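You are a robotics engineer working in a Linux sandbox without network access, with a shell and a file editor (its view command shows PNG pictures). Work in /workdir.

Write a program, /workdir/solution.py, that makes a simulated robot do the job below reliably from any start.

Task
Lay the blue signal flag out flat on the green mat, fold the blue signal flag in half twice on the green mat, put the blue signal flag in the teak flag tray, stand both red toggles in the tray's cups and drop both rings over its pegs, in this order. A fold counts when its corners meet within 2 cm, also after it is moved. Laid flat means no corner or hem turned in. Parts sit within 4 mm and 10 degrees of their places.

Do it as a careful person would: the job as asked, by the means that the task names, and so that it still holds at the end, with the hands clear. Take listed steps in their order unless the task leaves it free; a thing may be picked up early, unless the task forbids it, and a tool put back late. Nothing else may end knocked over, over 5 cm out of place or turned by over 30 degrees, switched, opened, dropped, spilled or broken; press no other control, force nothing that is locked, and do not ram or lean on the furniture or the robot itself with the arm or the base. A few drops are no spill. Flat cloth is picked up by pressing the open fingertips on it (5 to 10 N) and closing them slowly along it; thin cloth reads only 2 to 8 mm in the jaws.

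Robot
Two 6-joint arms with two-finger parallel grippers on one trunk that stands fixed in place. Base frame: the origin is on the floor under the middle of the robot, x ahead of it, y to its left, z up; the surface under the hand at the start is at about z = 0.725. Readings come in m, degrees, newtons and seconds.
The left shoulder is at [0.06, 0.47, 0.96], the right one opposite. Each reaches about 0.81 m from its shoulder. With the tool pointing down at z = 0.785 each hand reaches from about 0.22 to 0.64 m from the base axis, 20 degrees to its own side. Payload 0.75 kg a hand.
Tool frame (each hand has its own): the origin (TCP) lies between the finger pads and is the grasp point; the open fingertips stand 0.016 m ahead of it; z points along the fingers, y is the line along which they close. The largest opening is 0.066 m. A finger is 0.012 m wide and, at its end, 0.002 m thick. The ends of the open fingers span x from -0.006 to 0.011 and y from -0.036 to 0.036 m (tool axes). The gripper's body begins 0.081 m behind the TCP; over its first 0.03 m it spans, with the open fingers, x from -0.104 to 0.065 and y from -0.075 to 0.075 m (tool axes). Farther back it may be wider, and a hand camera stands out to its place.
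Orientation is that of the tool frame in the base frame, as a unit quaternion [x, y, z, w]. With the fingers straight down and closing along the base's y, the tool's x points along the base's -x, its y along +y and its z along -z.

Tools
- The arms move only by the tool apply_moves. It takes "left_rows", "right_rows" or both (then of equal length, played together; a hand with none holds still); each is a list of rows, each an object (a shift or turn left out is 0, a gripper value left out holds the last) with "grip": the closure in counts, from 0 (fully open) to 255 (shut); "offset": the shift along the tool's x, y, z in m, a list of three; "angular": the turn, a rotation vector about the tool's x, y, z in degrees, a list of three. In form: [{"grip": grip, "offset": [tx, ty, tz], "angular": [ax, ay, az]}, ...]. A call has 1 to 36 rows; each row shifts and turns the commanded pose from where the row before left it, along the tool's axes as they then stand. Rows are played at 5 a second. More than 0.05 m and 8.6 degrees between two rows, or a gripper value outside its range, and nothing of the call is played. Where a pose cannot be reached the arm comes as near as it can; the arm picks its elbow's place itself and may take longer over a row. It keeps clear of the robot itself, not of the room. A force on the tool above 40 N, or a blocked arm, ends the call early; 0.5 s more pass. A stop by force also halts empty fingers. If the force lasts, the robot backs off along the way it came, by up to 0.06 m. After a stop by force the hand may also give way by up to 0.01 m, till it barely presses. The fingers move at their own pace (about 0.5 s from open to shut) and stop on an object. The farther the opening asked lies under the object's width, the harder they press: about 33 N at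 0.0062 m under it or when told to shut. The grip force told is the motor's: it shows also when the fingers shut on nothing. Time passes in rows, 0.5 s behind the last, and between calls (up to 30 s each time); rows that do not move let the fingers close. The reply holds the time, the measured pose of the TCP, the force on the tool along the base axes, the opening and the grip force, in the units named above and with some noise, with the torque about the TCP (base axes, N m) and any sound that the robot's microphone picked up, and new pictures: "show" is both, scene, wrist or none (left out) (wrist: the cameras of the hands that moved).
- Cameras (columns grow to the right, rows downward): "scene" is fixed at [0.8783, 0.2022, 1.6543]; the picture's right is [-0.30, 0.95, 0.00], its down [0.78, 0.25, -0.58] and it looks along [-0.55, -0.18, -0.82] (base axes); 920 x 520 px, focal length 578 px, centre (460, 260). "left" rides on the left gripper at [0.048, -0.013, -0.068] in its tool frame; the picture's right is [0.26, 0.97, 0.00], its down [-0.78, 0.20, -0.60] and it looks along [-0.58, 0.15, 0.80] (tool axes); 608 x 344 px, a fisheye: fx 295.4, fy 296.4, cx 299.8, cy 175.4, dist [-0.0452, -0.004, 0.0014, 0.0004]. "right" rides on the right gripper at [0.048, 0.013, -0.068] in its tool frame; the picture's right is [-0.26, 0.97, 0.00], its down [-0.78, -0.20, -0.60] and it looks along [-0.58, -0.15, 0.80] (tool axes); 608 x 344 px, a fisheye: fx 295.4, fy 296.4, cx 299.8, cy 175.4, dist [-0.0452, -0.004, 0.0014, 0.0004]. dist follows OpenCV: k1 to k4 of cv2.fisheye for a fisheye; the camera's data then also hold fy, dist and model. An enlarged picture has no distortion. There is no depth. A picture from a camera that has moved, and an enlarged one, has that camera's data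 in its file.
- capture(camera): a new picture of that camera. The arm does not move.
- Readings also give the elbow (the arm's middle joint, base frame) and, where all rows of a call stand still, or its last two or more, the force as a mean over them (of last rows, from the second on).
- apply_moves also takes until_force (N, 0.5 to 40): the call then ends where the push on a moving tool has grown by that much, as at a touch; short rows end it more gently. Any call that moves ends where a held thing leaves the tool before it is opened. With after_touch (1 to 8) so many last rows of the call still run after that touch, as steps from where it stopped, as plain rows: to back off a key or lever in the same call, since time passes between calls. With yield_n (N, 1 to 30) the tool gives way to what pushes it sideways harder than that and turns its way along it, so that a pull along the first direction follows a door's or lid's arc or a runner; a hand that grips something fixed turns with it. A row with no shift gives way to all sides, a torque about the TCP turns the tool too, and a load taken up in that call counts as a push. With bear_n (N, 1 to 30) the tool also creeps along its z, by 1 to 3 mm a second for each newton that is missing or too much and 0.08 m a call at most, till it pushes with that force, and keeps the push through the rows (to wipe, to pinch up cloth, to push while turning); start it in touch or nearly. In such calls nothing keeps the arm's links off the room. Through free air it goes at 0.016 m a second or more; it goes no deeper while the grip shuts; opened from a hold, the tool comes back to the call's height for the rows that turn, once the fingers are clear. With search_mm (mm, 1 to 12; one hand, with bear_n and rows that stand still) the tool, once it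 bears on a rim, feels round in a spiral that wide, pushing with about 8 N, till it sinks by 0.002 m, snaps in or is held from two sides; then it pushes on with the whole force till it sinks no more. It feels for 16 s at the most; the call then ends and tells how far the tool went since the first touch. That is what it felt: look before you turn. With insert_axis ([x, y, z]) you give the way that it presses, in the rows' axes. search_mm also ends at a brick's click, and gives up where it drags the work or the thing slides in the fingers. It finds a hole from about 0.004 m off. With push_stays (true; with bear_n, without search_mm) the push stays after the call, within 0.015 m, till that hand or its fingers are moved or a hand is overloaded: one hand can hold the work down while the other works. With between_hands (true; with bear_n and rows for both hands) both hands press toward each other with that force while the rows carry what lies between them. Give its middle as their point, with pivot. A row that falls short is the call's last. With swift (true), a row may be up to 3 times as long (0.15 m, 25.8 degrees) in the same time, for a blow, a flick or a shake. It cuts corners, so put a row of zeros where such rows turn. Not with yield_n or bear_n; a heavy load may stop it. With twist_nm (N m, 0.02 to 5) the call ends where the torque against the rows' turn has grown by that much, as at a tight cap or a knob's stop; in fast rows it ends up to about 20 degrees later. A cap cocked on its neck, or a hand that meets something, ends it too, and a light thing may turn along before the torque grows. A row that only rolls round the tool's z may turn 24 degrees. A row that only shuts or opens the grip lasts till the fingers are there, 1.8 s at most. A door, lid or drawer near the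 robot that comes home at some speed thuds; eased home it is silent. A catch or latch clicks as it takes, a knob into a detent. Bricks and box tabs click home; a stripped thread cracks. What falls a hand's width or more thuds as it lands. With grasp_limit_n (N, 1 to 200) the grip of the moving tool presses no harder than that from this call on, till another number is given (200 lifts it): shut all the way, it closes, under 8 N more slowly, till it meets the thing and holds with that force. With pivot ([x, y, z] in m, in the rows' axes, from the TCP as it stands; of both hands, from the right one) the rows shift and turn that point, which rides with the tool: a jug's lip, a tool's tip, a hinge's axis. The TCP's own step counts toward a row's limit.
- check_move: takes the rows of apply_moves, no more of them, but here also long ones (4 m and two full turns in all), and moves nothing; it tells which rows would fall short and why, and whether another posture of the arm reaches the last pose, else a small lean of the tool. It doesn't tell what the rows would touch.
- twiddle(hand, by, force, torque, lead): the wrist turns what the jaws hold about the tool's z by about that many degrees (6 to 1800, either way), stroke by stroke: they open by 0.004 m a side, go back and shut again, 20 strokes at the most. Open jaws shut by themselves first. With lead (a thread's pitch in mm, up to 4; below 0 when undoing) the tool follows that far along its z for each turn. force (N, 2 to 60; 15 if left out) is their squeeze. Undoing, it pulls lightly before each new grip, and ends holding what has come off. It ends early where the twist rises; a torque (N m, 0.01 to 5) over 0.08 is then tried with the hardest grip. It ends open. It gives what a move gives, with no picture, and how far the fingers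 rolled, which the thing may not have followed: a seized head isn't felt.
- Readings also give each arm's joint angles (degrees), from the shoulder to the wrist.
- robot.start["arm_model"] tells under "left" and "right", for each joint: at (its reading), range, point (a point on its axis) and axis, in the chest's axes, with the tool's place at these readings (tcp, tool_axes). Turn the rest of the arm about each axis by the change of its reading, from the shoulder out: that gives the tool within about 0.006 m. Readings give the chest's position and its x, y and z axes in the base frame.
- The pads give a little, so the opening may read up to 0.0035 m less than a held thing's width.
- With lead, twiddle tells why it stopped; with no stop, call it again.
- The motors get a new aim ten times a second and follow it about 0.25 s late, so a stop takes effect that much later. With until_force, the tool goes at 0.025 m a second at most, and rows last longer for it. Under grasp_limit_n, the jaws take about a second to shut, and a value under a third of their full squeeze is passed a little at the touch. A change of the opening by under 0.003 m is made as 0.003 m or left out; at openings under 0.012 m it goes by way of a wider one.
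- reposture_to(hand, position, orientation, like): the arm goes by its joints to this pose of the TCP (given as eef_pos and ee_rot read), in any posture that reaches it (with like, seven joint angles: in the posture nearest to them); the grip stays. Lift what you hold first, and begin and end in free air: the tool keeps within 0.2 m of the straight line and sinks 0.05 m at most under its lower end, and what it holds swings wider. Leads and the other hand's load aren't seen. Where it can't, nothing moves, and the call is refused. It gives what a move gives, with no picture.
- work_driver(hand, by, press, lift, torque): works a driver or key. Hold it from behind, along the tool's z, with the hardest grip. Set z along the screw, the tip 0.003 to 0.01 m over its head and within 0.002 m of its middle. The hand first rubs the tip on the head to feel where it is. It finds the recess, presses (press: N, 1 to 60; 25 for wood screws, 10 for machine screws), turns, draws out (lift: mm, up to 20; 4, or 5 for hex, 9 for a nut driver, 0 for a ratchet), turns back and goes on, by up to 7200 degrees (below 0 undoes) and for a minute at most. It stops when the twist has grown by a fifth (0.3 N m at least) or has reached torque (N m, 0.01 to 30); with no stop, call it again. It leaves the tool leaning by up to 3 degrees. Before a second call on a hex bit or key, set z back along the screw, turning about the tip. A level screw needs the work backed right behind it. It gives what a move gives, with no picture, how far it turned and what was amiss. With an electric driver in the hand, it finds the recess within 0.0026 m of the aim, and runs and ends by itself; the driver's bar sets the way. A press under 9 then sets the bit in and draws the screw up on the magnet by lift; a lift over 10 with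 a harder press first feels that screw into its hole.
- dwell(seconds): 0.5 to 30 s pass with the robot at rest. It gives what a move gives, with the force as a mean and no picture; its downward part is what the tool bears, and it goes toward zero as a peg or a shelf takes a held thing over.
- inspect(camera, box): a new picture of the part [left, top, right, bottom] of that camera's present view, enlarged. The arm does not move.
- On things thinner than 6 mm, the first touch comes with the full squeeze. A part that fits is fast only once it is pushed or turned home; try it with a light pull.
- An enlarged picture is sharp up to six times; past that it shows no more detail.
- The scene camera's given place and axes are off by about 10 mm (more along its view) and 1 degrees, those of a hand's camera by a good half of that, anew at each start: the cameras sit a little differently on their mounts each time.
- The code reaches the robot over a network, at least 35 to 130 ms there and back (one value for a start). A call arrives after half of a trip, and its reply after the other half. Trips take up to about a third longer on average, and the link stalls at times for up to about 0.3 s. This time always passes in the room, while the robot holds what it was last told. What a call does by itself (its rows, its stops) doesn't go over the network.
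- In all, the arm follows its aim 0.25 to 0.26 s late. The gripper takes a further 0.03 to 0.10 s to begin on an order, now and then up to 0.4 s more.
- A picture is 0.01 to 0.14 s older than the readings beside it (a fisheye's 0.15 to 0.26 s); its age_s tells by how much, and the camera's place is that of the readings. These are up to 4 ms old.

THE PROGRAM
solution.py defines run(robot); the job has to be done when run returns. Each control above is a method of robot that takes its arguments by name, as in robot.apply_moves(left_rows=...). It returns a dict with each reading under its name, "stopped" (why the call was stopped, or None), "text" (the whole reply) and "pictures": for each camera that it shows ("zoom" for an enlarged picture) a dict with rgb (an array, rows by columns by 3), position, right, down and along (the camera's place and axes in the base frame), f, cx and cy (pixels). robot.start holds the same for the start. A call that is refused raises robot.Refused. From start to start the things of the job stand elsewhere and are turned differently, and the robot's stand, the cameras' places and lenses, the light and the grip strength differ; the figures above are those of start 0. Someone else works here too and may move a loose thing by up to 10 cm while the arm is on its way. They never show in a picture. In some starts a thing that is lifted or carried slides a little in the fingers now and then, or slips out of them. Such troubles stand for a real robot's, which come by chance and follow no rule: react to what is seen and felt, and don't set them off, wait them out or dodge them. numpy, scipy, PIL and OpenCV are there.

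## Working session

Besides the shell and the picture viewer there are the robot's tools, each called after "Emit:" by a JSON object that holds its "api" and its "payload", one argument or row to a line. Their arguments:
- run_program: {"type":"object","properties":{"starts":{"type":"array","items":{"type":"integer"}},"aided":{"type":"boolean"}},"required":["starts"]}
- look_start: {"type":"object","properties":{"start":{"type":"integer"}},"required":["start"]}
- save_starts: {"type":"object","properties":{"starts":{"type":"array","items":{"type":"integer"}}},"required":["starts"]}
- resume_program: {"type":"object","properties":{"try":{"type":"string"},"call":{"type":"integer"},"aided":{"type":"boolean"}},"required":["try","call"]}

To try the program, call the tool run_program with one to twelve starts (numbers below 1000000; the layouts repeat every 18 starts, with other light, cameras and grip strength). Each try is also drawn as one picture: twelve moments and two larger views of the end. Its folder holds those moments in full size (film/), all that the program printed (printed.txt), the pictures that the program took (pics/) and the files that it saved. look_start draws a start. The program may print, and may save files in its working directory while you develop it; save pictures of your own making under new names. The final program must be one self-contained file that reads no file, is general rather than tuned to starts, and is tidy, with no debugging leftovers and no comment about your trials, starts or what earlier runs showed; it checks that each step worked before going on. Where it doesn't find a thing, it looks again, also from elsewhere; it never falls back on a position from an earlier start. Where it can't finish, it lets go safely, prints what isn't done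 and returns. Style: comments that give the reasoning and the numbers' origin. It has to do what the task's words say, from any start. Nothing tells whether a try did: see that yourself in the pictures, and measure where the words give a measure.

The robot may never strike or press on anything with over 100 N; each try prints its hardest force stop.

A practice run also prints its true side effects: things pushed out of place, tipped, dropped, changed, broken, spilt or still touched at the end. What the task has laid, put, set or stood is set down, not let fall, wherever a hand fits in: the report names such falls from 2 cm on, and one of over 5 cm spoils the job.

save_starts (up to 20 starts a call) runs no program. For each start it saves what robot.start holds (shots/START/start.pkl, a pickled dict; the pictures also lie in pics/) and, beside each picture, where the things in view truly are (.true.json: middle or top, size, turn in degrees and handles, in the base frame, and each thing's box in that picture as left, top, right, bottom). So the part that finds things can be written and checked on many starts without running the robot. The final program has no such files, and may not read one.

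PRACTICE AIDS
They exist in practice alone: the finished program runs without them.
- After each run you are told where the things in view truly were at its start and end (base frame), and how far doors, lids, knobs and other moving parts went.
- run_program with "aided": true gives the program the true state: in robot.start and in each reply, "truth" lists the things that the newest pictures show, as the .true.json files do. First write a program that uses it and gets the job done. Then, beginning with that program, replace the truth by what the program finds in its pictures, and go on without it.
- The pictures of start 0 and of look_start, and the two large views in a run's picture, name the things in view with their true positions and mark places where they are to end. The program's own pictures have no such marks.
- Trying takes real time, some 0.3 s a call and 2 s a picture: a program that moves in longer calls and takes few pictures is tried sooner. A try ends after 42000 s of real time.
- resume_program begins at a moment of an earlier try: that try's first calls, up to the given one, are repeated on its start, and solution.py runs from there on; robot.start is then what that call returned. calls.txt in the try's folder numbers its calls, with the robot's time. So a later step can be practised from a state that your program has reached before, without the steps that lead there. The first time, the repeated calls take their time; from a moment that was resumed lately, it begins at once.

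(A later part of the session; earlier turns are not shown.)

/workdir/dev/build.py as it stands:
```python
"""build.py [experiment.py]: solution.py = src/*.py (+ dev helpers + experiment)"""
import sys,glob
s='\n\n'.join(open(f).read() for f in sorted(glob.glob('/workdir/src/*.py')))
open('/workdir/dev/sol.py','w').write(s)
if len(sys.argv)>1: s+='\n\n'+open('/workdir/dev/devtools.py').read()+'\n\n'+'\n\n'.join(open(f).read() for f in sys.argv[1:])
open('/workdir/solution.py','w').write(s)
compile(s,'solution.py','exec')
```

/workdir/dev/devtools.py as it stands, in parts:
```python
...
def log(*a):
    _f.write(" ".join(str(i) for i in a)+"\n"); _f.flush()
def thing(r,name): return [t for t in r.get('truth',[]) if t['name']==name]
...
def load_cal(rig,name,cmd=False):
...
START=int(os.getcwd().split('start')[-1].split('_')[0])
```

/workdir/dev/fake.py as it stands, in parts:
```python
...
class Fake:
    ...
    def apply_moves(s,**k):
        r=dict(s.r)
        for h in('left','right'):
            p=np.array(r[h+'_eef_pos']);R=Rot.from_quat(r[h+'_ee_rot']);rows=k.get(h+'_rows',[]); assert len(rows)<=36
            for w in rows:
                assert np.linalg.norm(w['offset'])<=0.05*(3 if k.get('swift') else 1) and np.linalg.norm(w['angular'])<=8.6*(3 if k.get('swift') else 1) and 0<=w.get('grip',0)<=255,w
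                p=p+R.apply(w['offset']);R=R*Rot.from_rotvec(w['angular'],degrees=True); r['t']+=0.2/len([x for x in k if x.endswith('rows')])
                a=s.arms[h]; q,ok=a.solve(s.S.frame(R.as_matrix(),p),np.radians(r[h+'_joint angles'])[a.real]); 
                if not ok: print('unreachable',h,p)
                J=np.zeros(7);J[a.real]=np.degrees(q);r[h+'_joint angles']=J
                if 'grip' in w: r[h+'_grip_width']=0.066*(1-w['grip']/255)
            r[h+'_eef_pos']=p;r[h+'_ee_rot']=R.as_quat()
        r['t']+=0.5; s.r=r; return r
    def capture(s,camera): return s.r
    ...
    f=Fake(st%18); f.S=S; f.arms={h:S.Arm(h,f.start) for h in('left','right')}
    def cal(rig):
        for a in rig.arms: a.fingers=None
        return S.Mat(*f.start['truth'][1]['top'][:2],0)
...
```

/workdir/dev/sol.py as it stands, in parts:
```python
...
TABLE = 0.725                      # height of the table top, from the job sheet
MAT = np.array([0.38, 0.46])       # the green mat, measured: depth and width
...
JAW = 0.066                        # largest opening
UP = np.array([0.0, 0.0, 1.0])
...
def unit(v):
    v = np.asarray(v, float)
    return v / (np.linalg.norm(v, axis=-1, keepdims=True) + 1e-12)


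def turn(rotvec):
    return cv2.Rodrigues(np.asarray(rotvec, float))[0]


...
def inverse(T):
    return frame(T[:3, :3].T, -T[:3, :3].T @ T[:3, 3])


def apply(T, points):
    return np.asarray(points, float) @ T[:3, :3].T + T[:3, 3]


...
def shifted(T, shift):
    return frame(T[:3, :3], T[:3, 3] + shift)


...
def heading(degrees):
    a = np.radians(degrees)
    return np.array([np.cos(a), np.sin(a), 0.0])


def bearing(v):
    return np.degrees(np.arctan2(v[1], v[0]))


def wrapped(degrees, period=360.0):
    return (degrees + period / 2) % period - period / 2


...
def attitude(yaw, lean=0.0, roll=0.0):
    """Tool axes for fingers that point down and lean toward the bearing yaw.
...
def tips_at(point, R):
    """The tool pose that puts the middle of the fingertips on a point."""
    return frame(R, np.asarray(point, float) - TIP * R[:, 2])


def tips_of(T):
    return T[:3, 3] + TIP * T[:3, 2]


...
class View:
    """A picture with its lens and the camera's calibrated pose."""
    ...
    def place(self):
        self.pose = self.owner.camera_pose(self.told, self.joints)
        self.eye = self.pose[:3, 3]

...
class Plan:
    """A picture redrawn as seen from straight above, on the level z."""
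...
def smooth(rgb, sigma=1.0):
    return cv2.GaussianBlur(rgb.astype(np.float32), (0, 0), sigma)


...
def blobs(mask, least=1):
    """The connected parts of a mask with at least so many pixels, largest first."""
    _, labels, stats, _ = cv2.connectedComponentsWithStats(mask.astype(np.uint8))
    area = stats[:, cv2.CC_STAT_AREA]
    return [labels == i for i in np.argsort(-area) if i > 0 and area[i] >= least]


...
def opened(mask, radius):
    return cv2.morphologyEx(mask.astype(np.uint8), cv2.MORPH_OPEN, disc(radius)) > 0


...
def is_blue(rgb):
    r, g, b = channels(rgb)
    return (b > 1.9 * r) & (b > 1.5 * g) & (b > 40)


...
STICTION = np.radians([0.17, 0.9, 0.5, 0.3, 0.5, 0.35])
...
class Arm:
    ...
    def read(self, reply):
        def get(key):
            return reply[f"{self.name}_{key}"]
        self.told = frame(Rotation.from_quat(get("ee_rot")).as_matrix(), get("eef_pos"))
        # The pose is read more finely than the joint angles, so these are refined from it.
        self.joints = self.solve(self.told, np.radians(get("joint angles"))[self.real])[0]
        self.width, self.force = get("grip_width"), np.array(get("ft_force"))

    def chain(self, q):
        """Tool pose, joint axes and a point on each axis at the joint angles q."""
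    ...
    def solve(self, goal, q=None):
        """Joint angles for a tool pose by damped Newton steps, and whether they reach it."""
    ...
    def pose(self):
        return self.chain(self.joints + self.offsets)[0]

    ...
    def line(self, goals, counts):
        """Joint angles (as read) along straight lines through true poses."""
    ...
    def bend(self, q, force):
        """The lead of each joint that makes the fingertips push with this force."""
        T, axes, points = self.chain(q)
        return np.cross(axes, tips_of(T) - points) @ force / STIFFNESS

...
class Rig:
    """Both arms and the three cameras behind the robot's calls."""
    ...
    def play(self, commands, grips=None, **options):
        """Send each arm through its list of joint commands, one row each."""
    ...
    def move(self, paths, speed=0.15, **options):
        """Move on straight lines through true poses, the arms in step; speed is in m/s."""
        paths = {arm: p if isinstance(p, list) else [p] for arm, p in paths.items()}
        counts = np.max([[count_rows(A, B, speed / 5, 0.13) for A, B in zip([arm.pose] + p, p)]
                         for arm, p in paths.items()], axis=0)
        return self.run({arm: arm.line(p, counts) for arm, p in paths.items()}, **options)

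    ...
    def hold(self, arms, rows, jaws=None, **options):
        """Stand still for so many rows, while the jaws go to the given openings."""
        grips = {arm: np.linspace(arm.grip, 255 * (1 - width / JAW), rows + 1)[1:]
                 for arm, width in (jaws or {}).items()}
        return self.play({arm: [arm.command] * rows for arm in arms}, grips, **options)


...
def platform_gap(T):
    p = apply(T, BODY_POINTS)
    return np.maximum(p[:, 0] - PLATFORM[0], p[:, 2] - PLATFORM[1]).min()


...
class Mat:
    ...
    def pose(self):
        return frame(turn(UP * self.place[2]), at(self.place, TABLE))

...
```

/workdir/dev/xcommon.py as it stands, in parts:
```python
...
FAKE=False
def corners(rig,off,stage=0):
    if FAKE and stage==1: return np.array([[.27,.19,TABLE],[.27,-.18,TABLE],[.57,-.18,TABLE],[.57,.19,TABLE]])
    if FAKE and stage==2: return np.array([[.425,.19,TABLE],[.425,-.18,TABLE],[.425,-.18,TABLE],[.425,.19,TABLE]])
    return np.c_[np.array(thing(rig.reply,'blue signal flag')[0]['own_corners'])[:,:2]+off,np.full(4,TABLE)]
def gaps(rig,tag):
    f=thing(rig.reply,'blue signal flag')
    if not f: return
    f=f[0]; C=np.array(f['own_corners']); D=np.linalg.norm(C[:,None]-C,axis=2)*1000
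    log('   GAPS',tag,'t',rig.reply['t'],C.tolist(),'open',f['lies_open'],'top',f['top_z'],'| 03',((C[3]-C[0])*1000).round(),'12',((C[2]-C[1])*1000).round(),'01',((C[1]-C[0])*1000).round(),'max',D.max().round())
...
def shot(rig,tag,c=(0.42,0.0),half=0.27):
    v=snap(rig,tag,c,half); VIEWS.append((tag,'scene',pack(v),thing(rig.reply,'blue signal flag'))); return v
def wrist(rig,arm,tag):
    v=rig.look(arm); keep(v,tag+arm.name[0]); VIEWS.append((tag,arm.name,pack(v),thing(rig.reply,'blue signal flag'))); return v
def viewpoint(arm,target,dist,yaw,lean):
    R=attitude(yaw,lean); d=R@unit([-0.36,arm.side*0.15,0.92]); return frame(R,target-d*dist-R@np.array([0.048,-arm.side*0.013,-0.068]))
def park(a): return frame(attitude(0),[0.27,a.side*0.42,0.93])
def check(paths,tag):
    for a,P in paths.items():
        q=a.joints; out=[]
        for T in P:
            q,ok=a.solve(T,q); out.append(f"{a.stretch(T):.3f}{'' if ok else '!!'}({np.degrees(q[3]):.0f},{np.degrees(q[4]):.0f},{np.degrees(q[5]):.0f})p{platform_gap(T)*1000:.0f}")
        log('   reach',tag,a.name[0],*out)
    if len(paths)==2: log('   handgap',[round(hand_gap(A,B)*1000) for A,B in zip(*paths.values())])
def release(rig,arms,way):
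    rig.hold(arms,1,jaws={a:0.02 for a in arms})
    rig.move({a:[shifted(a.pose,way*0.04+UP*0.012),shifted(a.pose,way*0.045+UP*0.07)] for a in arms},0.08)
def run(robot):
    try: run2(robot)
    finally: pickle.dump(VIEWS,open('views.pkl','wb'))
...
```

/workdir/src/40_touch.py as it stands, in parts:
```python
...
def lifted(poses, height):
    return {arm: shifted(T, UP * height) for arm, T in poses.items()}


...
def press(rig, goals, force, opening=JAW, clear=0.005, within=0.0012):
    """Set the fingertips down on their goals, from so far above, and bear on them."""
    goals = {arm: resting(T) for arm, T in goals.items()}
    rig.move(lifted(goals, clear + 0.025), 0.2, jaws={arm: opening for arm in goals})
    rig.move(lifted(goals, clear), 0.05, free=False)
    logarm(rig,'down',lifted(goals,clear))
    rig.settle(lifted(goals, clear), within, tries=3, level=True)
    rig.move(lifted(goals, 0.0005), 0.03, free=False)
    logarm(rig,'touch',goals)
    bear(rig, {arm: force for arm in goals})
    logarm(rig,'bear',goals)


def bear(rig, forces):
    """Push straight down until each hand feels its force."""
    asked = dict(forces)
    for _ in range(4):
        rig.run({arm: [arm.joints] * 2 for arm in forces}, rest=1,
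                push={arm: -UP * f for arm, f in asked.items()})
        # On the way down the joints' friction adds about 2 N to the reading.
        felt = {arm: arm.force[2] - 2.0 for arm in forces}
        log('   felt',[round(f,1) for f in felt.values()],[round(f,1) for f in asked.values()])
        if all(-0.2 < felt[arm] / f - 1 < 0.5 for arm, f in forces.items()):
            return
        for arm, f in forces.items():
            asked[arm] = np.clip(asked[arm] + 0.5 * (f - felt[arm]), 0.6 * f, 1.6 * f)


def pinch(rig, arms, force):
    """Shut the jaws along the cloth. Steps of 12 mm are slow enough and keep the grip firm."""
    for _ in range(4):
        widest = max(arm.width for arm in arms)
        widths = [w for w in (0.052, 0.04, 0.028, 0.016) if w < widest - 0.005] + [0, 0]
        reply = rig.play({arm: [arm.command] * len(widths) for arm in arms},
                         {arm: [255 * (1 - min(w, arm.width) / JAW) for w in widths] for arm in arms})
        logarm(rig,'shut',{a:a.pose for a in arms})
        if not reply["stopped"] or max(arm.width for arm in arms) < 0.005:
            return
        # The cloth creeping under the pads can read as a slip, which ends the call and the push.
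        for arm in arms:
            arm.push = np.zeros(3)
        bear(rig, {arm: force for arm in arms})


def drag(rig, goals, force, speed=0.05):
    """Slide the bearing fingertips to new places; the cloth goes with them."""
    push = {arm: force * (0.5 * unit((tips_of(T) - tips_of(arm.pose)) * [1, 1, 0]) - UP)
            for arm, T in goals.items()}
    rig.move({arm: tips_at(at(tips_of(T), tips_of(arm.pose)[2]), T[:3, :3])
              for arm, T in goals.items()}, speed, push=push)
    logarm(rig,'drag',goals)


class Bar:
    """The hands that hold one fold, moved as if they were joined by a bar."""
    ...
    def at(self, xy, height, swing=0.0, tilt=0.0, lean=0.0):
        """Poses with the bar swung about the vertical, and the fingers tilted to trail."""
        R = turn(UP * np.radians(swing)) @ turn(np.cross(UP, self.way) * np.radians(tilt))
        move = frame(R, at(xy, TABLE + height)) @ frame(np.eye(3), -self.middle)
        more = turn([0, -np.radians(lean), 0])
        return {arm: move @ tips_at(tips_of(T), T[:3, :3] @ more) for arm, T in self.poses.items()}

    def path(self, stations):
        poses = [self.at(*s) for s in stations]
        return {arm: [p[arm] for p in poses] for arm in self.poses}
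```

```bash
cd /workdir; python3 - <<'EOF'
p='src/40_touch.py'; s=open(p).read()
a=s.index('def pinch('); b=s.index('def drag(')
s=s[:a]+'''def slope(arm):
    """How far the line between the fingertips is off level, in radians."""
    return np.arcsin(arm.pose[2, 1])


def levelling(arm, aim=0.0):
    """The command that brings the slope to its aim by the wrist alone and leaves it at ease."""
    T, axes, _ = arm.chain(arm.joints + arm.offsets)
    step = np.linalg.solve(axes[3:].T, (aim - slope(arm)) * unit(np.cross(T[:3, 1], UP)))
    lead = step + STICTION[3:] * np.clip(step / 0.003, -1, 1)
    return np.r_[arm.command[:3], (arm.joints + arm.bend(arm.joints, arm.push))[3:] + lead]


def stroke(rig, arms, openings, force, aims=None):
    """Slide the bearing fingertips through these openings, in stages, levelling as they go."""
    for stage in openings:
        for _ in range(3):
            commands = {arm: [levelling(arm, aims[arm] if aims else 0.0)] * len(stage) for arm in arms}
            reply = rig.play(commands, {arm: [255 * (1 - w / JAW) for w in stage] for arm in arms})
            log('   stroke',stage,[f"{a.name[0]} {np.degrees(slope(a)):.2f} z{(tips_of(a.pose)[2]-TABLE)*1000:.1f} F{a.force[2]:.0f} w{a.width*1000:.1f}" for a in arms],(reply['stopped'] or '')[:60])
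            if not reply["stopped"]:
                break
            # The cloth creeping under the pads can read as a slip, which ends the call and the push.
            for arm in arms:
                arm.push = np.zeros(3)
            stage = stage[-1:] if len(stage) < 3 else [w for w in stage if w < max(a.width for a in arms)] or stage[-1:]
            bear(rig, {arm: force for arm in arms})


SHUTTING = [[JAW], [0.060], [0.053], [0.043], [0.03, 0.016, 0, 0]]


def pinch(rig, arms, force, aims=None):
    """Shut the jaws along the cloth. Steps of 12 mm are slow enough and keep the grip firm."""
    stroke(rig, arms, SHUTTING, force, aims)


'''+s[b:]
s=s.replace("if all(-0.2 < felt[arm] / f - 1 < 0.5 for arm, f in forces.items()):","if all(-0.2 < felt[arm] / f - 1 < 0.7 for arm, f in forces.items()):")
s=s.replace("    rig.move(lifted(goals, 0.0005), 0.03, free=False)\n","    rig.move(lifted(goals, 0.0005), 0.03, free=False)\n")
open(p,'w').write(s)
EOF
cat >> dev/xcommon.py <<'EOF'
def rolled(T,r):
    ax=unit(np.cross(T[:3,1],UP)); return tips_at(tips_of(T),turn(ax*(np.radians(r)-np.arcsin(T[2,1])))@T[:3,:3])
def rock(rig,rolls,F,rows=2):
    rig.run({a:a.line([rolled(a.pose,r)],[rows]) for a,r in rolls.items()},rest=1,push={a:-UP*F for a in rolls})
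def vfit(rig,arms,F):
    d={}
    for r in (1.8,-1.8):
        rock(rig,{a:r for a in arms},F)
        for a in arms: d.setdefault(a,[]).append((slope(a),tips_of(a.pose)[2]))
    v={a:(p[0][0]+p[1][0])/2-(p[0][1]-p[1][1])/0.068 for a,p in d.items()}
    log('   VFIT',[f'{a.name[0]} {np.degrees(x):.2f}' for a,x in v.items()])
    rock(rig,{a:np.degrees(x) for a,x in v.items()},F); return v
def let_up(rig,arms):
    rig.run({a:[a.joints]*2 for a in arms},push={a:-UP*1.0 for a in arms})
    rig.move({a:[shifted(a.pose,UP*0.004),shifted(a.pose,UP*0.008),shifted(a.pose,UP*0.035)] for a in arms},0.1)
def flatten(rig,mat,off,x0=0.27):
    L,R=rig.arms
    C=corners(rig,off); my=mat.place[1]
    eL=unit(C[3]-C[0]); eR=unit(C[2]-C[1]); s=0.135; F=6
    pL=C[0]+s*eL+0.012*np.cross(eL,UP); pR=C[1]+s*eR-0.02*np.cross(eR,UP)
    G={L:tips_at(pL,attitude(bearing(eL)-90,10)),R:tips_at(pR,attitude(bearing(eR)+90,10))}
    rig.move(lifted(G,0.08),0.22)
    press(rig,G,F,within=0.004)
    iL=(tips_of(L.pose)-C[0])@np.cross(eL,UP); iR=-(tips_of(R.pose)-C[1])@np.cross(eR,UP)
    def spread(W): return {L:tips_at([x0+s,my+W/2-iL,TABLE],attitude(-90,10)),R:tips_at([x0+s,my-W/2+iR,TABLE],attitude(90,10))}
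    drag(rig,spread(0.366),F); gaps(rig,'drag')
    let_up(rig,rig.arms); gaps(rig,'FLAT')
def rel(rig,tag,off):
    f=thing(rig.reply,'blue signal flag')
    if not f: return
    C=np.array(f[0]['own_corners'])+np.r_[off,0]; m=np.mean([tips_of(a.pose) for a in rig.arms],axis=0)
    a,b=[tips_of(a.pose) for a in rig.arms]; u=unit((a-b)*[1,1,0]); back=np.cross(u,UP)
    if back[0]<0: back=-back
    log(f"   REL {tag:10s} x{m[0]:.3f} h{(a[2]-TABLE)*1000:.0f},{(b[2]-TABLE)*1000:.0f} back",((C-m)@back*1000).round(),'across',((C-m)@u*1000).round(),'z',((C[:,2]-TABLE)*1000).round(),rig.reply['stopped'] or '')
EOF
cat > dev/x10.py <<'EOF'
def lay(rig,bar,st,l,e,w,sw,D,off,tag,t,t_end):
    def S(s,h): return (e-w*(D-s),h,sw,t+(t_end-t)*max(0,(s/D-0.5)*2))
    P=bar.path([S(0,l+0.03)]); check(P,'start'); rig.move(P,0.12,rest=3); rel(rig,'hang',off)
    P=bar.path([S(*x) for x in st]); check(P,'fling')
    rig.run({a:a.line(p,[1]*len(p)) for a,p in P.items()},swift=True,free=False)
    rel(rig,tag,off); gaps(rig,tag)
def grab(rig,G,F,off,ends,axis,stage,v=False,clear=0.005):
    """ends[arm]: corner index lists on both sides"""
    arms=list(G); todo=arms
    for k in range(3):
        press(rig,{a:G[a] for a in todo},F,clear=clear if k==0 else 0.012)
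        aims=vfit(rig,todo,F) if v and k==0 else None
        pinch(rig,todo,F,aims); gaps(rig,'shut'); C=corners(rig,off,stage)
        bad=[]
        for a in arms:
            d=[abs((C[i].mean(0)-tips_of(a.pose))@axis) for i in ends[a]]
            log('   PINCH',stage,k,a.name[0],'w',a.width,'d',np.round(np.array(d)*1000))
            if a in todo and (a.width<0.001 or (abs(d[0]-d[1])>0.02 and stage==1)): bad.append(a)
        if not bad or FAKE: return
        for a in bad: wrist(rig,a,'bad')
        todo=bad
        stroke(rig,todo,[[0.014,0.028,0.04,0.052,0.066]],F); let_up(rig,todo); C=corners(rig,off,stage); gaps(rig,'undone')
        for a in todo:
            if stage==1:
                m=np.mean([C[i].mean(0) for i in ends[a]],axis=0); G[a]=shifted(G[a],axis*((m-tips_of(G[a]))@axis))
def run2(robot):
    rig=Rig(robot); L,R=rig.arms
    mat=load_cal(rig,f'/workdir/runs/010_start{START}/cal.pkl'); rig.scene_view=View(robot.start['pictures']['scene'],rig.scene)
    off=mat.place[:2]-thing(robot.start,'green mat')[0]['top'][:2]; my=mat.place[1]
    geo,f,g,ccw,dn,vf,tr=[('B',1,1,0,.122,0,'fr'),('B',2,2,0,.108,1,'nr'),('B',3,2,0,.122,1,'fr'),('B',2,1,0,.108,0,'nr'),('A',1,2,0,.112,0,'fr'),('A',2,1,0,.112,1,'nr'),
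                          ('B',1,2,1,.108,0,'nr'),('B',2,1,1,.122,1,'nr'),('B',3,1,1,.108,1,'nr'),('B',2,2,1,.122,0,'nr'),('A',3,1,1,.112,0,'nr'),('A',2,2,1,.112,1,'nr')][V%12]
    log('mode',geo,f,g,'ccw' if ccw else 'cw',dn,vf,tr)
    flatten(rig,mat,off)
    # fold 1
    C=corners(rig,off,1); mL=(C[0]+C[3])/2; mR=(C[1]+C[2])/2; u=unit(mL-mR); way=np.cross(UP,u)
    inset=0.02; bias=0.003
    G={L:tips_at(mL-inset*u-bias*way,attitude(bearing(-u),10)),R:tips_at(mR+inset*u-bias*way,attitude(bearing(u),10))}
    grab(rig,G,10,off,{L:([0],[3]),R:([1],[2])},way,1)
    G={L:shifted(G[L],u*0.0015),R:shifted(G[R],-u*0.0015)}
    bar=Bar(G,way); sw=wrapped(180-bearing(way)); l=0.117; w=np.array([-1,0]); D=0.235
    ex,t,te=(0.35,35,35) if geo=='B' else (0.325,25,15); e=np.array([ex,my])
    rig.move(bar.path([(bar.middle,0.04),(bar.middle,l+0.03)]),0.1)
    st={1:[(0.09,l-0.005),(0.175,0.04),(0.21,0.018),(0.228,0.013),(D,0.012)],2:[(0.09,l-0.005),(0.175,0.06),(0.21,0.04),(0.228,0.025),(D,0.014)],3:[(0.11,l-0.01),(0.19,0.05),(0.22,0.028),(D,0.014)]}[f]
    lay(rig,bar,st,l,e,w,sw,D,off,'L1',t,te)
    release(rig,[L,R],at(w,0)*0.5); gaps(rig,'FOLD1'); log('plat',[platform_gap(a.pose) for a in rig.arms])
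    rig.move({a:shifted(a.pose,[0.04,a.side*0.1,0.08]) for a in rig.arms},0.2); shot(rig,'fold1')
    # fold 2
    far,near=(L,R) if ccw else (R,L); sg=1 if ccw else -1
    C=corners(rig,off,2)
    if FAKE: C[:,0]=ex+0.105
    mL=(C[0]+C[3])/2; mR=(C[1]+C[2])/2; u=unit(mL-mR); a0=np.cross(u,UP); hem=(mL+mR)/2
    hem=hem+a0*(np.sort((C-hem)@a0)[1:3].mean())
    pf=hem-a0*0.018; pn=hem-a0*dn
    lf=12 if geo=='B' else 4; ln=lf+24+(0.122-dn)*600
    G={far:tips_at(pf,attitude(bearing(a0),lf)),near:tips_at(pn,attitude(bearing(a0),ln))}
    check({a:[T] for a,T in G.items()},'pinch2')
    rig.move({far:shifted(G[far],UP*0.07+u*sg*0.1),near:shifted(G[near],UP*0.07-u*sg*0.1)},0.2,jaws={L:JAW,R:JAW})
    rig.move(lifted(G,0.06),0.15)
    grab(rig,G,10,off,{a:([0,3],[1,2]) for a in G},u,2,vf,0.012)
    for a in rig.arms: wrist(rig,a,'shut2')
    bar=Bar(G,u*sg); sw=wrapped(180-8*sg-bearing(u*sg)); w=heading(180-8*sg)[:2]; l=0.145; e=np.array([0.325,0.045*sg]); m=bar.middle[:2]; mm=np.array([0.37,0.04*sg])
    st=[(m,0.04),(mm,l+0.02)]+[(mm+(0.02*k,-0.002*k*sg),l+0.03,sw*k/4,5*k,0) for k in range(1,5)]
    P=bar.path(st); check(P,'f2')
    rig.move(P,0.1); gaps(rig,'swung'); log(rig.reply['stopped'])
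    st={1:[(0.10,l-0.005),(D-0.012,0.052),(D-0.005,0.025),(D,0.014)],2:[(0.10,l-0.005),(0.19,0.06),(0.22,0.03),(D,0.014)]}[g]
    lay(rig,bar,st,l,e,w,sw,D,off,'L2',32,20)
    release(rig,[L,R],at(w,0)*0.5); gaps(rig,'FOLD2')
    mid=at(e-0.055*w,TABLE)
    rig.move({L:[shifted(L.pose,[0.03,0.1,0.08]),park(L)],R:[shifted(R.pose,[0.03,-0.1,0.08]),viewpoint(R,mid,0.27,50,0)]},0.22,jaws={L:JAW,R:JAW},rest=1); v=wrist(rig,R,'fold2')
    if FAKE: Q=mid+np.array([[-.09,-.07,0],[.09,-.07,0],[.09,.07,0],[-.09,.07,0]])
    else:
        p=Plan(v,mid,np.array([0.15,0.14]),TABLE+0.004); rgb=smooth(p.rgb); m=is_blue(rgb)|((rgb.min(2)>120)&(np.abs(apply(inverse(mat.pose),p.points)[...,:2])<MAT/2-0.004).all(2))
        m=blobs(opened(m,2))[0]; Q=cv2.boxPoints(cv2.minAreaRect(p.points[m][:,:2].astype(np.float32))); log('quarter',Q.tolist())
        Q=np.c_[Q,np.full(4,TABLE)]
    def corner(sx,sy): return Q[np.argmax(Q[:,0]*sx+Q[:,1]*sy)]
    nr,nl,fr,fl=corner(-1,-1),corner(-1,1),corner(1,-1),corner(1,1)
    t=thing(robot.start,'teak flag tray inside'); t=t[0]['top'][:2] if t else (0.408,-0.359); tc=at(np.array(t)+off,0.731); ty=24
    A=heading(ty); Lf=heading(ty+90)
    def go(stations,R0,pull0,speed=0.07):
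        P=[tips_at(p,turn(UP*np.radians(wrapped(b-pull0)))@R0) for p,b in stations]; check({R:P},'carry'); rig.move({R:P},speed)
    c,opp,n1,n2=(nr,fl,fr,nl) if tr=='nr' else (fr,nl,nr,fl)
    b=unit(unit(n1-c)+unit(n2-c)); T=tips_at(c+b*0.03,attitude(bearing(b),0)); check({R:[T]},'wedge'); rig.move({R:shifted(T,UP*0.08)},0.2)
    press(rig,{R:T},5,clear=0.02,within=0.003); pinch(rig,[R],5); gaps(rig,'shut3'); wrist(rig,R,'shut3')
    diag=unit(0.18*A+0.14*Lf) if tr=='nr' else unit(0.14*A+0.18*Lf); end=tc-0.082*A-0.085*Lf; p0=tips_of(T); pull0=bearing(c-opp); pe=bearing(-diag)
    go([(p0+UP*0.02,pull0),(at(tc+0.06*A+0.16*Lf,0.785),ty-100),(at(tc+0.065*A+0.05*Lf,0.785),ty-100)],T[:3,:3],pull0); gaps(rig,'mid'); shot(rig,'mid',(0.42,-0.15))
    go([(at(end+0.12*diag,0.77),pe),(end+UP*0.008,pe)],T[:3,:3],pull0)
    gaps(rig,'in'); rig.hold([R],1,jaws={R:0.025}); rig.move({R:shifted(R.pose,UP*0.08)},0.08)
    rig.move({R:viewpoint(R,tc,0.28,ty,-10)},0.22,jaws={R:JAW},rest=2); gaps(rig,'TRAY'); wrist(rig,R,'tray')
EOF
python3 - <<'EOF'
p='/workdir/dev/fake.py'; s=open(p).read()
s=s.replace("            r[h+'_eef_pos']=p;r[h+'_ee_rot']=R.as_quat()\n","            r[h+'_eef_pos']=p;r[h+'_ee_rot']=R.as_quat(); r[h+'_ft_force']=[0,0,s.arms[h].felt]\n")
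s=s.replace("    def cal(rig):","    for a in f.arms.values(): a.felt=0\n    S.STIFFNESS=S.STIFFNESS*1e4; S.STICTION=S.STICTION*1e-3; S.bear=lambda *a:None\n    def cal(rig):")
open(p,'w').write(s)
EOF
python3 dev/build.py dev/xcommon.py dev/x10.py; for s in 0 18 72 126 180; do python3 dev/fake.py $s 2>&1 | tail -3; grep -E "^mode|reach|handgap|plat" /tmp/fake_start$s/log.txt; done
```

```text
t 76.10000000000056
mode B 1 1 cw 0.122 0 fr
   reach start l 0.488(-19,30,-46)p243
   reach start r 0.493(-20,31,-45)p243
   handgap [155]
   reach fling l 0.411(-42,20,-17)p176 0.347(-94,18,44)p96 0.327(-106,21,62)p61 0.318(-108,23,67)p45 0.314(-108,24,68)p39
   reach fling r 0.417(-41,21,-17)p176 0.355(-90,19,41)p96 0.336(-102,22,58)p61 0.326(-104,23,63)p45 0.323(-105,24,65)p39
   handgap [155, 155, 155, 155, 155]
plat [np.float64(0.02068506013656346), np.float64(0.020684272027631012)]
   reach pinch2 r 0.580(-11,64,59)p173
   reach pinch2 l 0.491(-50,47,108)p27
   handgap [16]
   reach f2 r 0.580(-11,68,58)p173 0.553(-10,73,56)p158 0.549(-10,72,75)p168 0.541(-13,70,96)p169 0.538(-18,70,119)p161 0.546(-23,74,142)p163
   reach f2 l 0.488(-47,50,104)p37 0.537(-38,68,88)p84 0.499(-38,54,68)p92 0.469(-36,39,44)p96 0.455(-21,26,6)p108 0.464(16,23,-53)p148
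   handgap [16, 16, 16, 16, 16, 16]
   reach start r 0.595(-31,75,138)p245
   reach start l 0.504(13,20,-63)p223
   handgap [16]
   reach fling r 0.518(-37,60,158)p158 0.457(-31,53,168)p48 0.454(-32,50,170)p42 0.453(-32,49,170)p38
   reach fling l 0.439(-24,7,-21)p143 0.394(-136,5,107)p34 0.394(-153,8,125)p28 0.395(-157,9,130)p23
   handgap [16, 16, 16, 16]
   reach wedge r 0.546(-0,62,-90)p172
   reach carry r 0.546(-0,64,-90)p172 0.442(-0,52,-57)p139 0.430(-0,50,-72)p188
   reach carry r 0.357(-0,40,-50)p135 0.308(-0,29,-69)p107
unreachable left [0.401  0.0224 0.8351]
t 77.80000000000057
mode B 2 2 cw 0.108 1 nr
   reach start l 0.488(-19,30,-46)p243
   reach start r 0.493(-20,31,-45)p243
   handgap [155]
   reach fling l 0.411(-42,20,-17)p176 0.347(-84,18,34)p96 0.325(-97,21,52)p64 0.316(-104,23,62)p46 0.314(-108,24,67)p39
   reach fling r 0.417(-41,21,-17)p176 0.354(-80,19,31)p96 0.333(-93,21,49)p64 0.325(-100,23,59)p46 0.322(-104,24,64)p39
   handgap [155, 155, 155, 155, 155]
plat [np.float64(0.021812337324989828), np.float64(0.021812043545367754)]
   reach pinch2 r 0.580(-11,64,59)p173
   reach pinch2 l 0.491(-62,50,118)p12
   handgap [24]
   reach f2 r 0.580(-11,68,58)p173 0.549(-10,73,57)p151 0.547(-10,72,75)p161 0.542(-13,70,97)p164 0.541(-18,70,120)p158 0.551(-23,75,142)p162
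   reach f2 l 0.486(-59,51,114)p45 0.529(-48,67,96)p70 0.483(-52,49,80)p77 0.448(-53,30,60)p89 0.435(-30,13,14)p106 0.450(47,17,-86)p150
   handgap [24, 24, 24, 24, 24, 24]
   reach start r 0.599(-30,78,137)p245
   reach start l 0.496(49,17,-99)p226
   handgap [24]
   reach fling r 0.523(-37,61,158)p157 0.475(-34,54,167)p76 0.463(-32,51,169)p50 0.458(-31,50,170)p37
   reach fling l 0.429(122,6,-168)p143 0.392!!(171,15,-175)p64 0.386!!(174,19,-175)p38 0.384!!(175,20,-175)p25
   handgap [24, 24, 24, 24]
   reach wedge r 0.459(0,46,12)p57
   reach carry r 0.459(0,49,12)p57 0.442(-0,52,-71)p137 0.430(-0,50,-86)p186
   reach carry r 0.380(-0,42,-53)p163 0.308(-0,29,-69)p107
t 75.50000000000055
mode A 1 2 cw 0.112 0 fr
   reach start l 0.497(-7,41,-56)p252
   reach start r 0.503(-7,42,-54)p252
   handgap [155]
   reach fling l 0.419(-16,28,-41)p171 0.363(-25,17,-23)p93 0.346(-25,14,-19)p62 0.338(-24,14,-19)p47 0.335(-23,14,-19)p41
   reach fling r 0.425(-17,29,-39)p171 0.370(-25,18,-22)p93 0.354(-25,15,-19)p62 0.346(-23,15,-18)p47 0.343(-22,15,-18)p41
   handgap [155, 155, 155, 155, 155]
plat [np.float64(0.03326915359112692), np.float64(0.033267878204729984)]
   reach pinch2 r 0.583(-3,70,56)p161
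   reach pinch2 l 0.488(-47,47,107)p24
   handgap [24]
   reach f2 r 0.583(-3,74,55)p161 0.568(-3,82,52)p166 0.558(-2,77,70)p176 0.542(-4,69,90)p176 0.530(-10,64,114)p165 0.530(-18,65,140)p162
   reach f2 l 0.485(-45,50,103)p24 0.540(-35,68,86)p88 0.507(-35,55,65)p95 0.480(-32,41,40)p100 0.467(-20,30,5)p111 0.473(10,26,-47)p149
   handgap [24, 24, 24, 24, 24, 24]
   reach start r 0.579(-25,64,137)p252
   reach start l 0.511(5,22,-55)p224
   handgap [24]
   reach fling r 0.499(-34,50,156)p157 0.449(-33,42,166)p76 0.436(-32,40,168)p50 0.431(-31,38,170)p37
   reach fling l 0.447(-28,10,-16)p144 0.412(-91,6,59)p63 0.406(-121,6,92)p37 0.404(-134,7,107)p24
   handgap [24, 24, 24, 24]
   reach wedge r 0.546(-0,62,-90)p172
   reach carry r 0.546(-0,64,-90)p172 0.442(-0,52,-57)p139 0.430(-0,50,-72)p188
   reach carry r 0.357(-0,40,-50)p135 0.308(-0,29,-69)p107
t 77.20000000000056
mode B 2 1 ccw 0.122 1 nr
   reach start l 0.488(-19,30,-46)p243
   reach start r 0.493(-20,31,-45)p243
   handgap [155]
   reach fling l 0.411(-42,20,-17)p176 0.347(-84,18,34)p96 0.325(-97,21,52)p64 0.316(-104,23,62)p46 0.314(-108,24,67)p39
   reach fling r 0.417(-41,21,-17)p176 0.354(-80,19,31)p96 0.333(-93,21,49)p64 0.325(-100,23,59)p46 0.322(-104,24,64)p39
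   handgap [155, 155, 155, 155, 155]
plat [np.float64(0.021812337324989828), np.float64(0.021812043545367754)]
   reach pinch2 l 0.572(-11,62,59)p173
   reach pinch2 r 0.501(-49,48,106)p27
   handgap [16]
   reach f2 l 0.572(-11,65,58)p173 0.553(-10,73,56)p158 0.549(-10,72,75)p168 0.541(-13,70,96)p169 0.538(-18,70,119)p161 0.546(-23,74,142)p163
   reach f2 r 0.497(-46,51,103)p37 0.537(-38,68,88)p84 0.499(-38,54,68)p92 0.469(-36,39,44)p96 0.456(-21,26,6)p108 0.464(15,23,-53)p148
   handgap [16, 16, 16, 16, 16, 16]
   reach start l 0.595(-31,75,138)p245
   reach start r 0.504(13,20,-63)p223
   handgap [16]
   reach fling l 0.518(-37,60,158)p158 0.456(-31,53,168)p48 0.454(-32,50,170)p42 0.452(-32,49,170)p38
   reach fling r 0.439(-24,7,-21)p143 0.394(-136,5,107)p34 0.395(-153,8,125)p28 0.395(-157,9,130)p23
   handgap [16, 16, 16, 16]
   reach wedge r 0.523(0,57,16)p57
   reach carry r 0.523(0,59,16)p57 0.442(-0,52,-71)p137 0.430(-0,50,-86)p186
   reach carry r 0.380(-0,42,-53)p163 0.308(-0,29,-69)p107
t 73.50000000000053
mode A 3 1 ccw 0.112 0 nr
   reach start l 0.497(-7,41,-56)p252
   reach start r 0.503(-7,42,-54)p252
   handgap [155]
   reach fling l 0.403(-19,26,-36)p151 0.356(-21,19,-26)p80 0.342(-21,16,-22)p54 0.335(-22,14,-19)p41
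   reach fling r 0.410(-19,27,-35)p151 0.363(-21,20,-25)p80 0.349(-21,17,-21)p54 0.343(-22,15,-19)p41
   handgap [155, 155, 155, 155]
plat [np.float64(0.03525747738788787), np.float64(0.03526084291588594)]
   reach pinch2 l 0.575(-3,67,55)p161
   reach pinch2 r 0.498(-46,48,105)p24
   handgap [24]
   reach f2 l 0.575(-3,71,55)p161 0.568(-3,82,52)p166 0.558(-2,77,70)p176 0.542(-4,69,90)p176 0.529(-10,64,114)p165 0.530(-18,65,140)p162
   reach f2 r 0.495(-44,51,102)p24 0.541(-35,69,86)p88 0.507(-35,55,65)p95 0.480(-32,41,40)p100 0.467(-20,30,5)p111 0.473(10,26,-47)p149
   handgap [24, 24, 24, 24, 24, 24]
   reach start l 0.579(-25,63,137)p252
   reach start r 0.512(5,22,-55)p224
   handgap [24]
   reach fling l 0.499(-34,50,156)p157 0.435(-30,42,166)p47 0.432(-31,39,169)p42 0.431(-31,38,170)p37
   reach fling r 0.448(-28,11,-16)p144 0.404(-92,5,63)p34 0.404(-124,6,97)p28 0.404(-133,7,107)p24
   handgap [24, 24, 24, 24]
   reach wedge r 0.523(0,57,16)p57
   reach carry r 0.523(0,59,16)p57 0.442(-0,52,-71)p137 0.430(-0,50,-86)p186
   reach carry r 0.380(-0,42,-53)p163 0.308(-0,29,-69)p107
```

```bash
cd /workdir; python3 - <<'EOF'
p='dev/x10.py'; s=open(p).read()
s=s.replace("t+(t_end-t)*max(0,(s/D-0.5)*2))","t+(t_end-t)*s/D)")
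s=s.replace("attitude(bearing(-u),10)),R:tips_at(mR+inset*u-bias*way,attitude(bearing(u),10))}","attitude(bearing(-u),0)),R:tips_at(mR+inset*u-bias*way,attitude(bearing(u),0))}")
s=s.replace("(0.35,35,35) if geo=='B' else (0.325,25,15)","(0.345,40,32) if geo=='B' else (0.325,25,15)")
s=s.replace("lf=12 if geo=='B' else 4; ln=lf+24+(0.122-dn)*600","lf=9 if geo=='B' else 2; ln=lf+24+(0.122-dn)*400")
s=s.replace("off,'L2',32,20)","off,'L2',27,0)").replace("e=np.array([0.325,0.045*sg])","e=np.array([0.31,0.045*sg])")
open(p,'w').write(s)
EOF
python3 dev/build.py dev/xcommon.py dev/x10.py; for s in 0 18 72 108; do python3 dev/fake.py $s 2>&1 | tail -3; grep -E "^mode|reach (st|fl|pi)|handgap|plat" /tmp/fake_start$s/log.txt; done
```

```text
t 75.90000000000056
mode B 1 1 cw 0.122 0 fr
   reach start l 0.490(-41,37,-24)p224
   reach start r 0.497(-41,38,-24)p224
   handgap [113]
   reach fling l 0.426(-50,33,-6)p173 0.374(-66,29,21)p95 0.357(-71,29,31)p63 0.349(-71,29,34)p46 0.346(-71,29,35)p39
   reach fling r 0.433(-50,35,-7)p173 0.382(-64,30,19)p95 0.366(-68,30,29)p63 0.358(-69,30,32)p46 0.355(-69,30,33)p39
   handgap [113, 113, 113, 113, 113]
plat [np.float64(0.022789375316956684), np.float64(0.022786023430453106)]
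   reach pinch2 r 0.584(-8,67,57)p173
   reach pinch2 l 0.492(-46,46,104)p34
   handgap [17]
   handgap [17, 17, 17, 17, 17, 17]
   reach start r 0.592(-25,76,135)p247
   reach start l 0.509(9,27,-56)p225
   handgap [17]
   reach fling r 0.544(-18,71,140)p163 0.484(-8,62,144)p65 0.481(-7,59,144)p59 0.479(-7,58,144)p56
   reach fling l 0.465(18,25,-53)p149 0.418(47,17,-69)p45 0.417(58,16,-79)p40 0.416(63,15,-84)p35
   handgap [17, 17, 17, 17]
t 77.40000000000056
mode B 2 2 cw 0.108 1 nr
   reach start l 0.490(-41,37,-24)p224
   reach start r 0.497(-41,38,-24)p224
   handgap [113]
   reach fling l 0.426(-50,33,-6)p173 0.373(-61,31,15)p95 0.356(-65,30,24)p63 0.348(-68,30,30)p46 0.346(-71,29,34)p39
   reach fling r 0.433(-50,35,-7)p173 0.381(-60,32,14)p95 0.364(-63,31,23)p63 0.357(-66,30,28)p46 0.355(-68,30,32)p39
   handgap [113, 113, 113, 113, 113]
plat [np.float64(0.02477904855541113), np.float64(0.024774053138841734)]
   reach pinch2 r 0.584(-8,67,57)p173
   reach pinch2 l 0.492(-54,47,111)p20
   handgap [18]
   handgap [18, 18, 18, 18, 18, 18]
   reach start r 0.596(-25,78,134)p246
   reach start l 0.503(24,23,-71)p226
   handgap [18]
   reach fling r 0.548(-18,72,140)p162 0.503(-11,64,144)p90 0.490(-8,61,144)p66 0.485(-7,59,144)p55
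   reach fling l 0.457(34,21,-70)p149 0.419(69,15,-94)p74 0.411(86,15,-108)p48 0.409(94,16,-115)p35
   handgap [18, 18, 18, 18]
t 75.50000000000055
mode A 1 2 cw 0.112 0 fr
   reach start l 0.517(-19,51,-45)p253
   reach start r 0.523(-19,52,-44)p253
   handgap [113]
   reach fling l 0.453(-21,44,-35)p177 0.396(-25,33,-21)p98 0.377(-27,29,-15)p65 0.368(-27,28,-13)p48 0.365(-27,28,-12)p42
   reach fling r 0.460(-20,45,-34)p177 0.404(-25,34,-21)p98 0.385(-26,30,-15)p65 0.376(-26,29,-13)p48 0.373(-26,29,-12)p42
   handgap [113, 113, 113, 113, 113]
plat [np.float64(0.03928675332005116), np.float64(0.03928729148790866)]
   reach pinch2 r 0.587(-2,73,54)p165
   reach pinch2 l 0.491(-41,46,101)p28
   handgap [18]
   handgap [18, 18, 18, 18, 18, 18]
   reach start r 0.579(-20,66,133)p246
   reach start l 0.519(2,31,-49)p225
   handgap [18]
   reach fling r 0.530(-13,63,137)p163 0.482(-6,55,140)p91 0.469(-3,52,140)p68 0.463(-2,50,140)p57
   reach fling l 0.477(10,29,-45)p150 0.440(27,21,-53)p74 0.432(38,18,-60)p49 0.429(45,17,-65)p37
   handgap [18, 18, 18, 18]
t 73.70000000000053
mode B 1 2 ccw 0.108 0 nr
   reach start l 0.490(-41,37,-24)p224
   reach start r 0.497(-41,38,-24)p224
   handgap [113]
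   reach fling l 0.426(-50,33,-6)p173 0.374(-66,29,21)p95 0.357(-71,29,31)p63 0.349(-71,29,34)p46 0.346(-71,29,35)p39
   reach fling r 0.433(-50,35,-7)p173 0.382(-64,30,19)p95 0.366(-68,30,29)p63 0.358(-69,30,32)p46 0.355(-69,30,33)p39
   handgap [113, 113, 113, 113, 113]
plat [np.float64(0.022789375316956684), np.float64(0.022786023430453106)]
   reach pinch2 l 0.575(-8,64,57)p173
   reach pinch2 r 0.502(-52,49,109)p20
   handgap [18]
   handgap [18, 18, 18, 18, 18, 18]
   reach start l 0.596(-25,78,134)p246
   reach start r 0.503(24,23,-71)p226
   handgap [18]
   reach fling l 0.548(-18,72,140)p162 0.502(-11,64,144)p90 0.490(-8,60,144)p66 0.484(-7,59,144)p55
   reach fling r 0.457(34,21,-70)p149 0.419(69,15,-94)p74 0.411(86,15,-108)p48 0.409(94,16,-115)p35
   handgap [18, 18, 18, 18]
```

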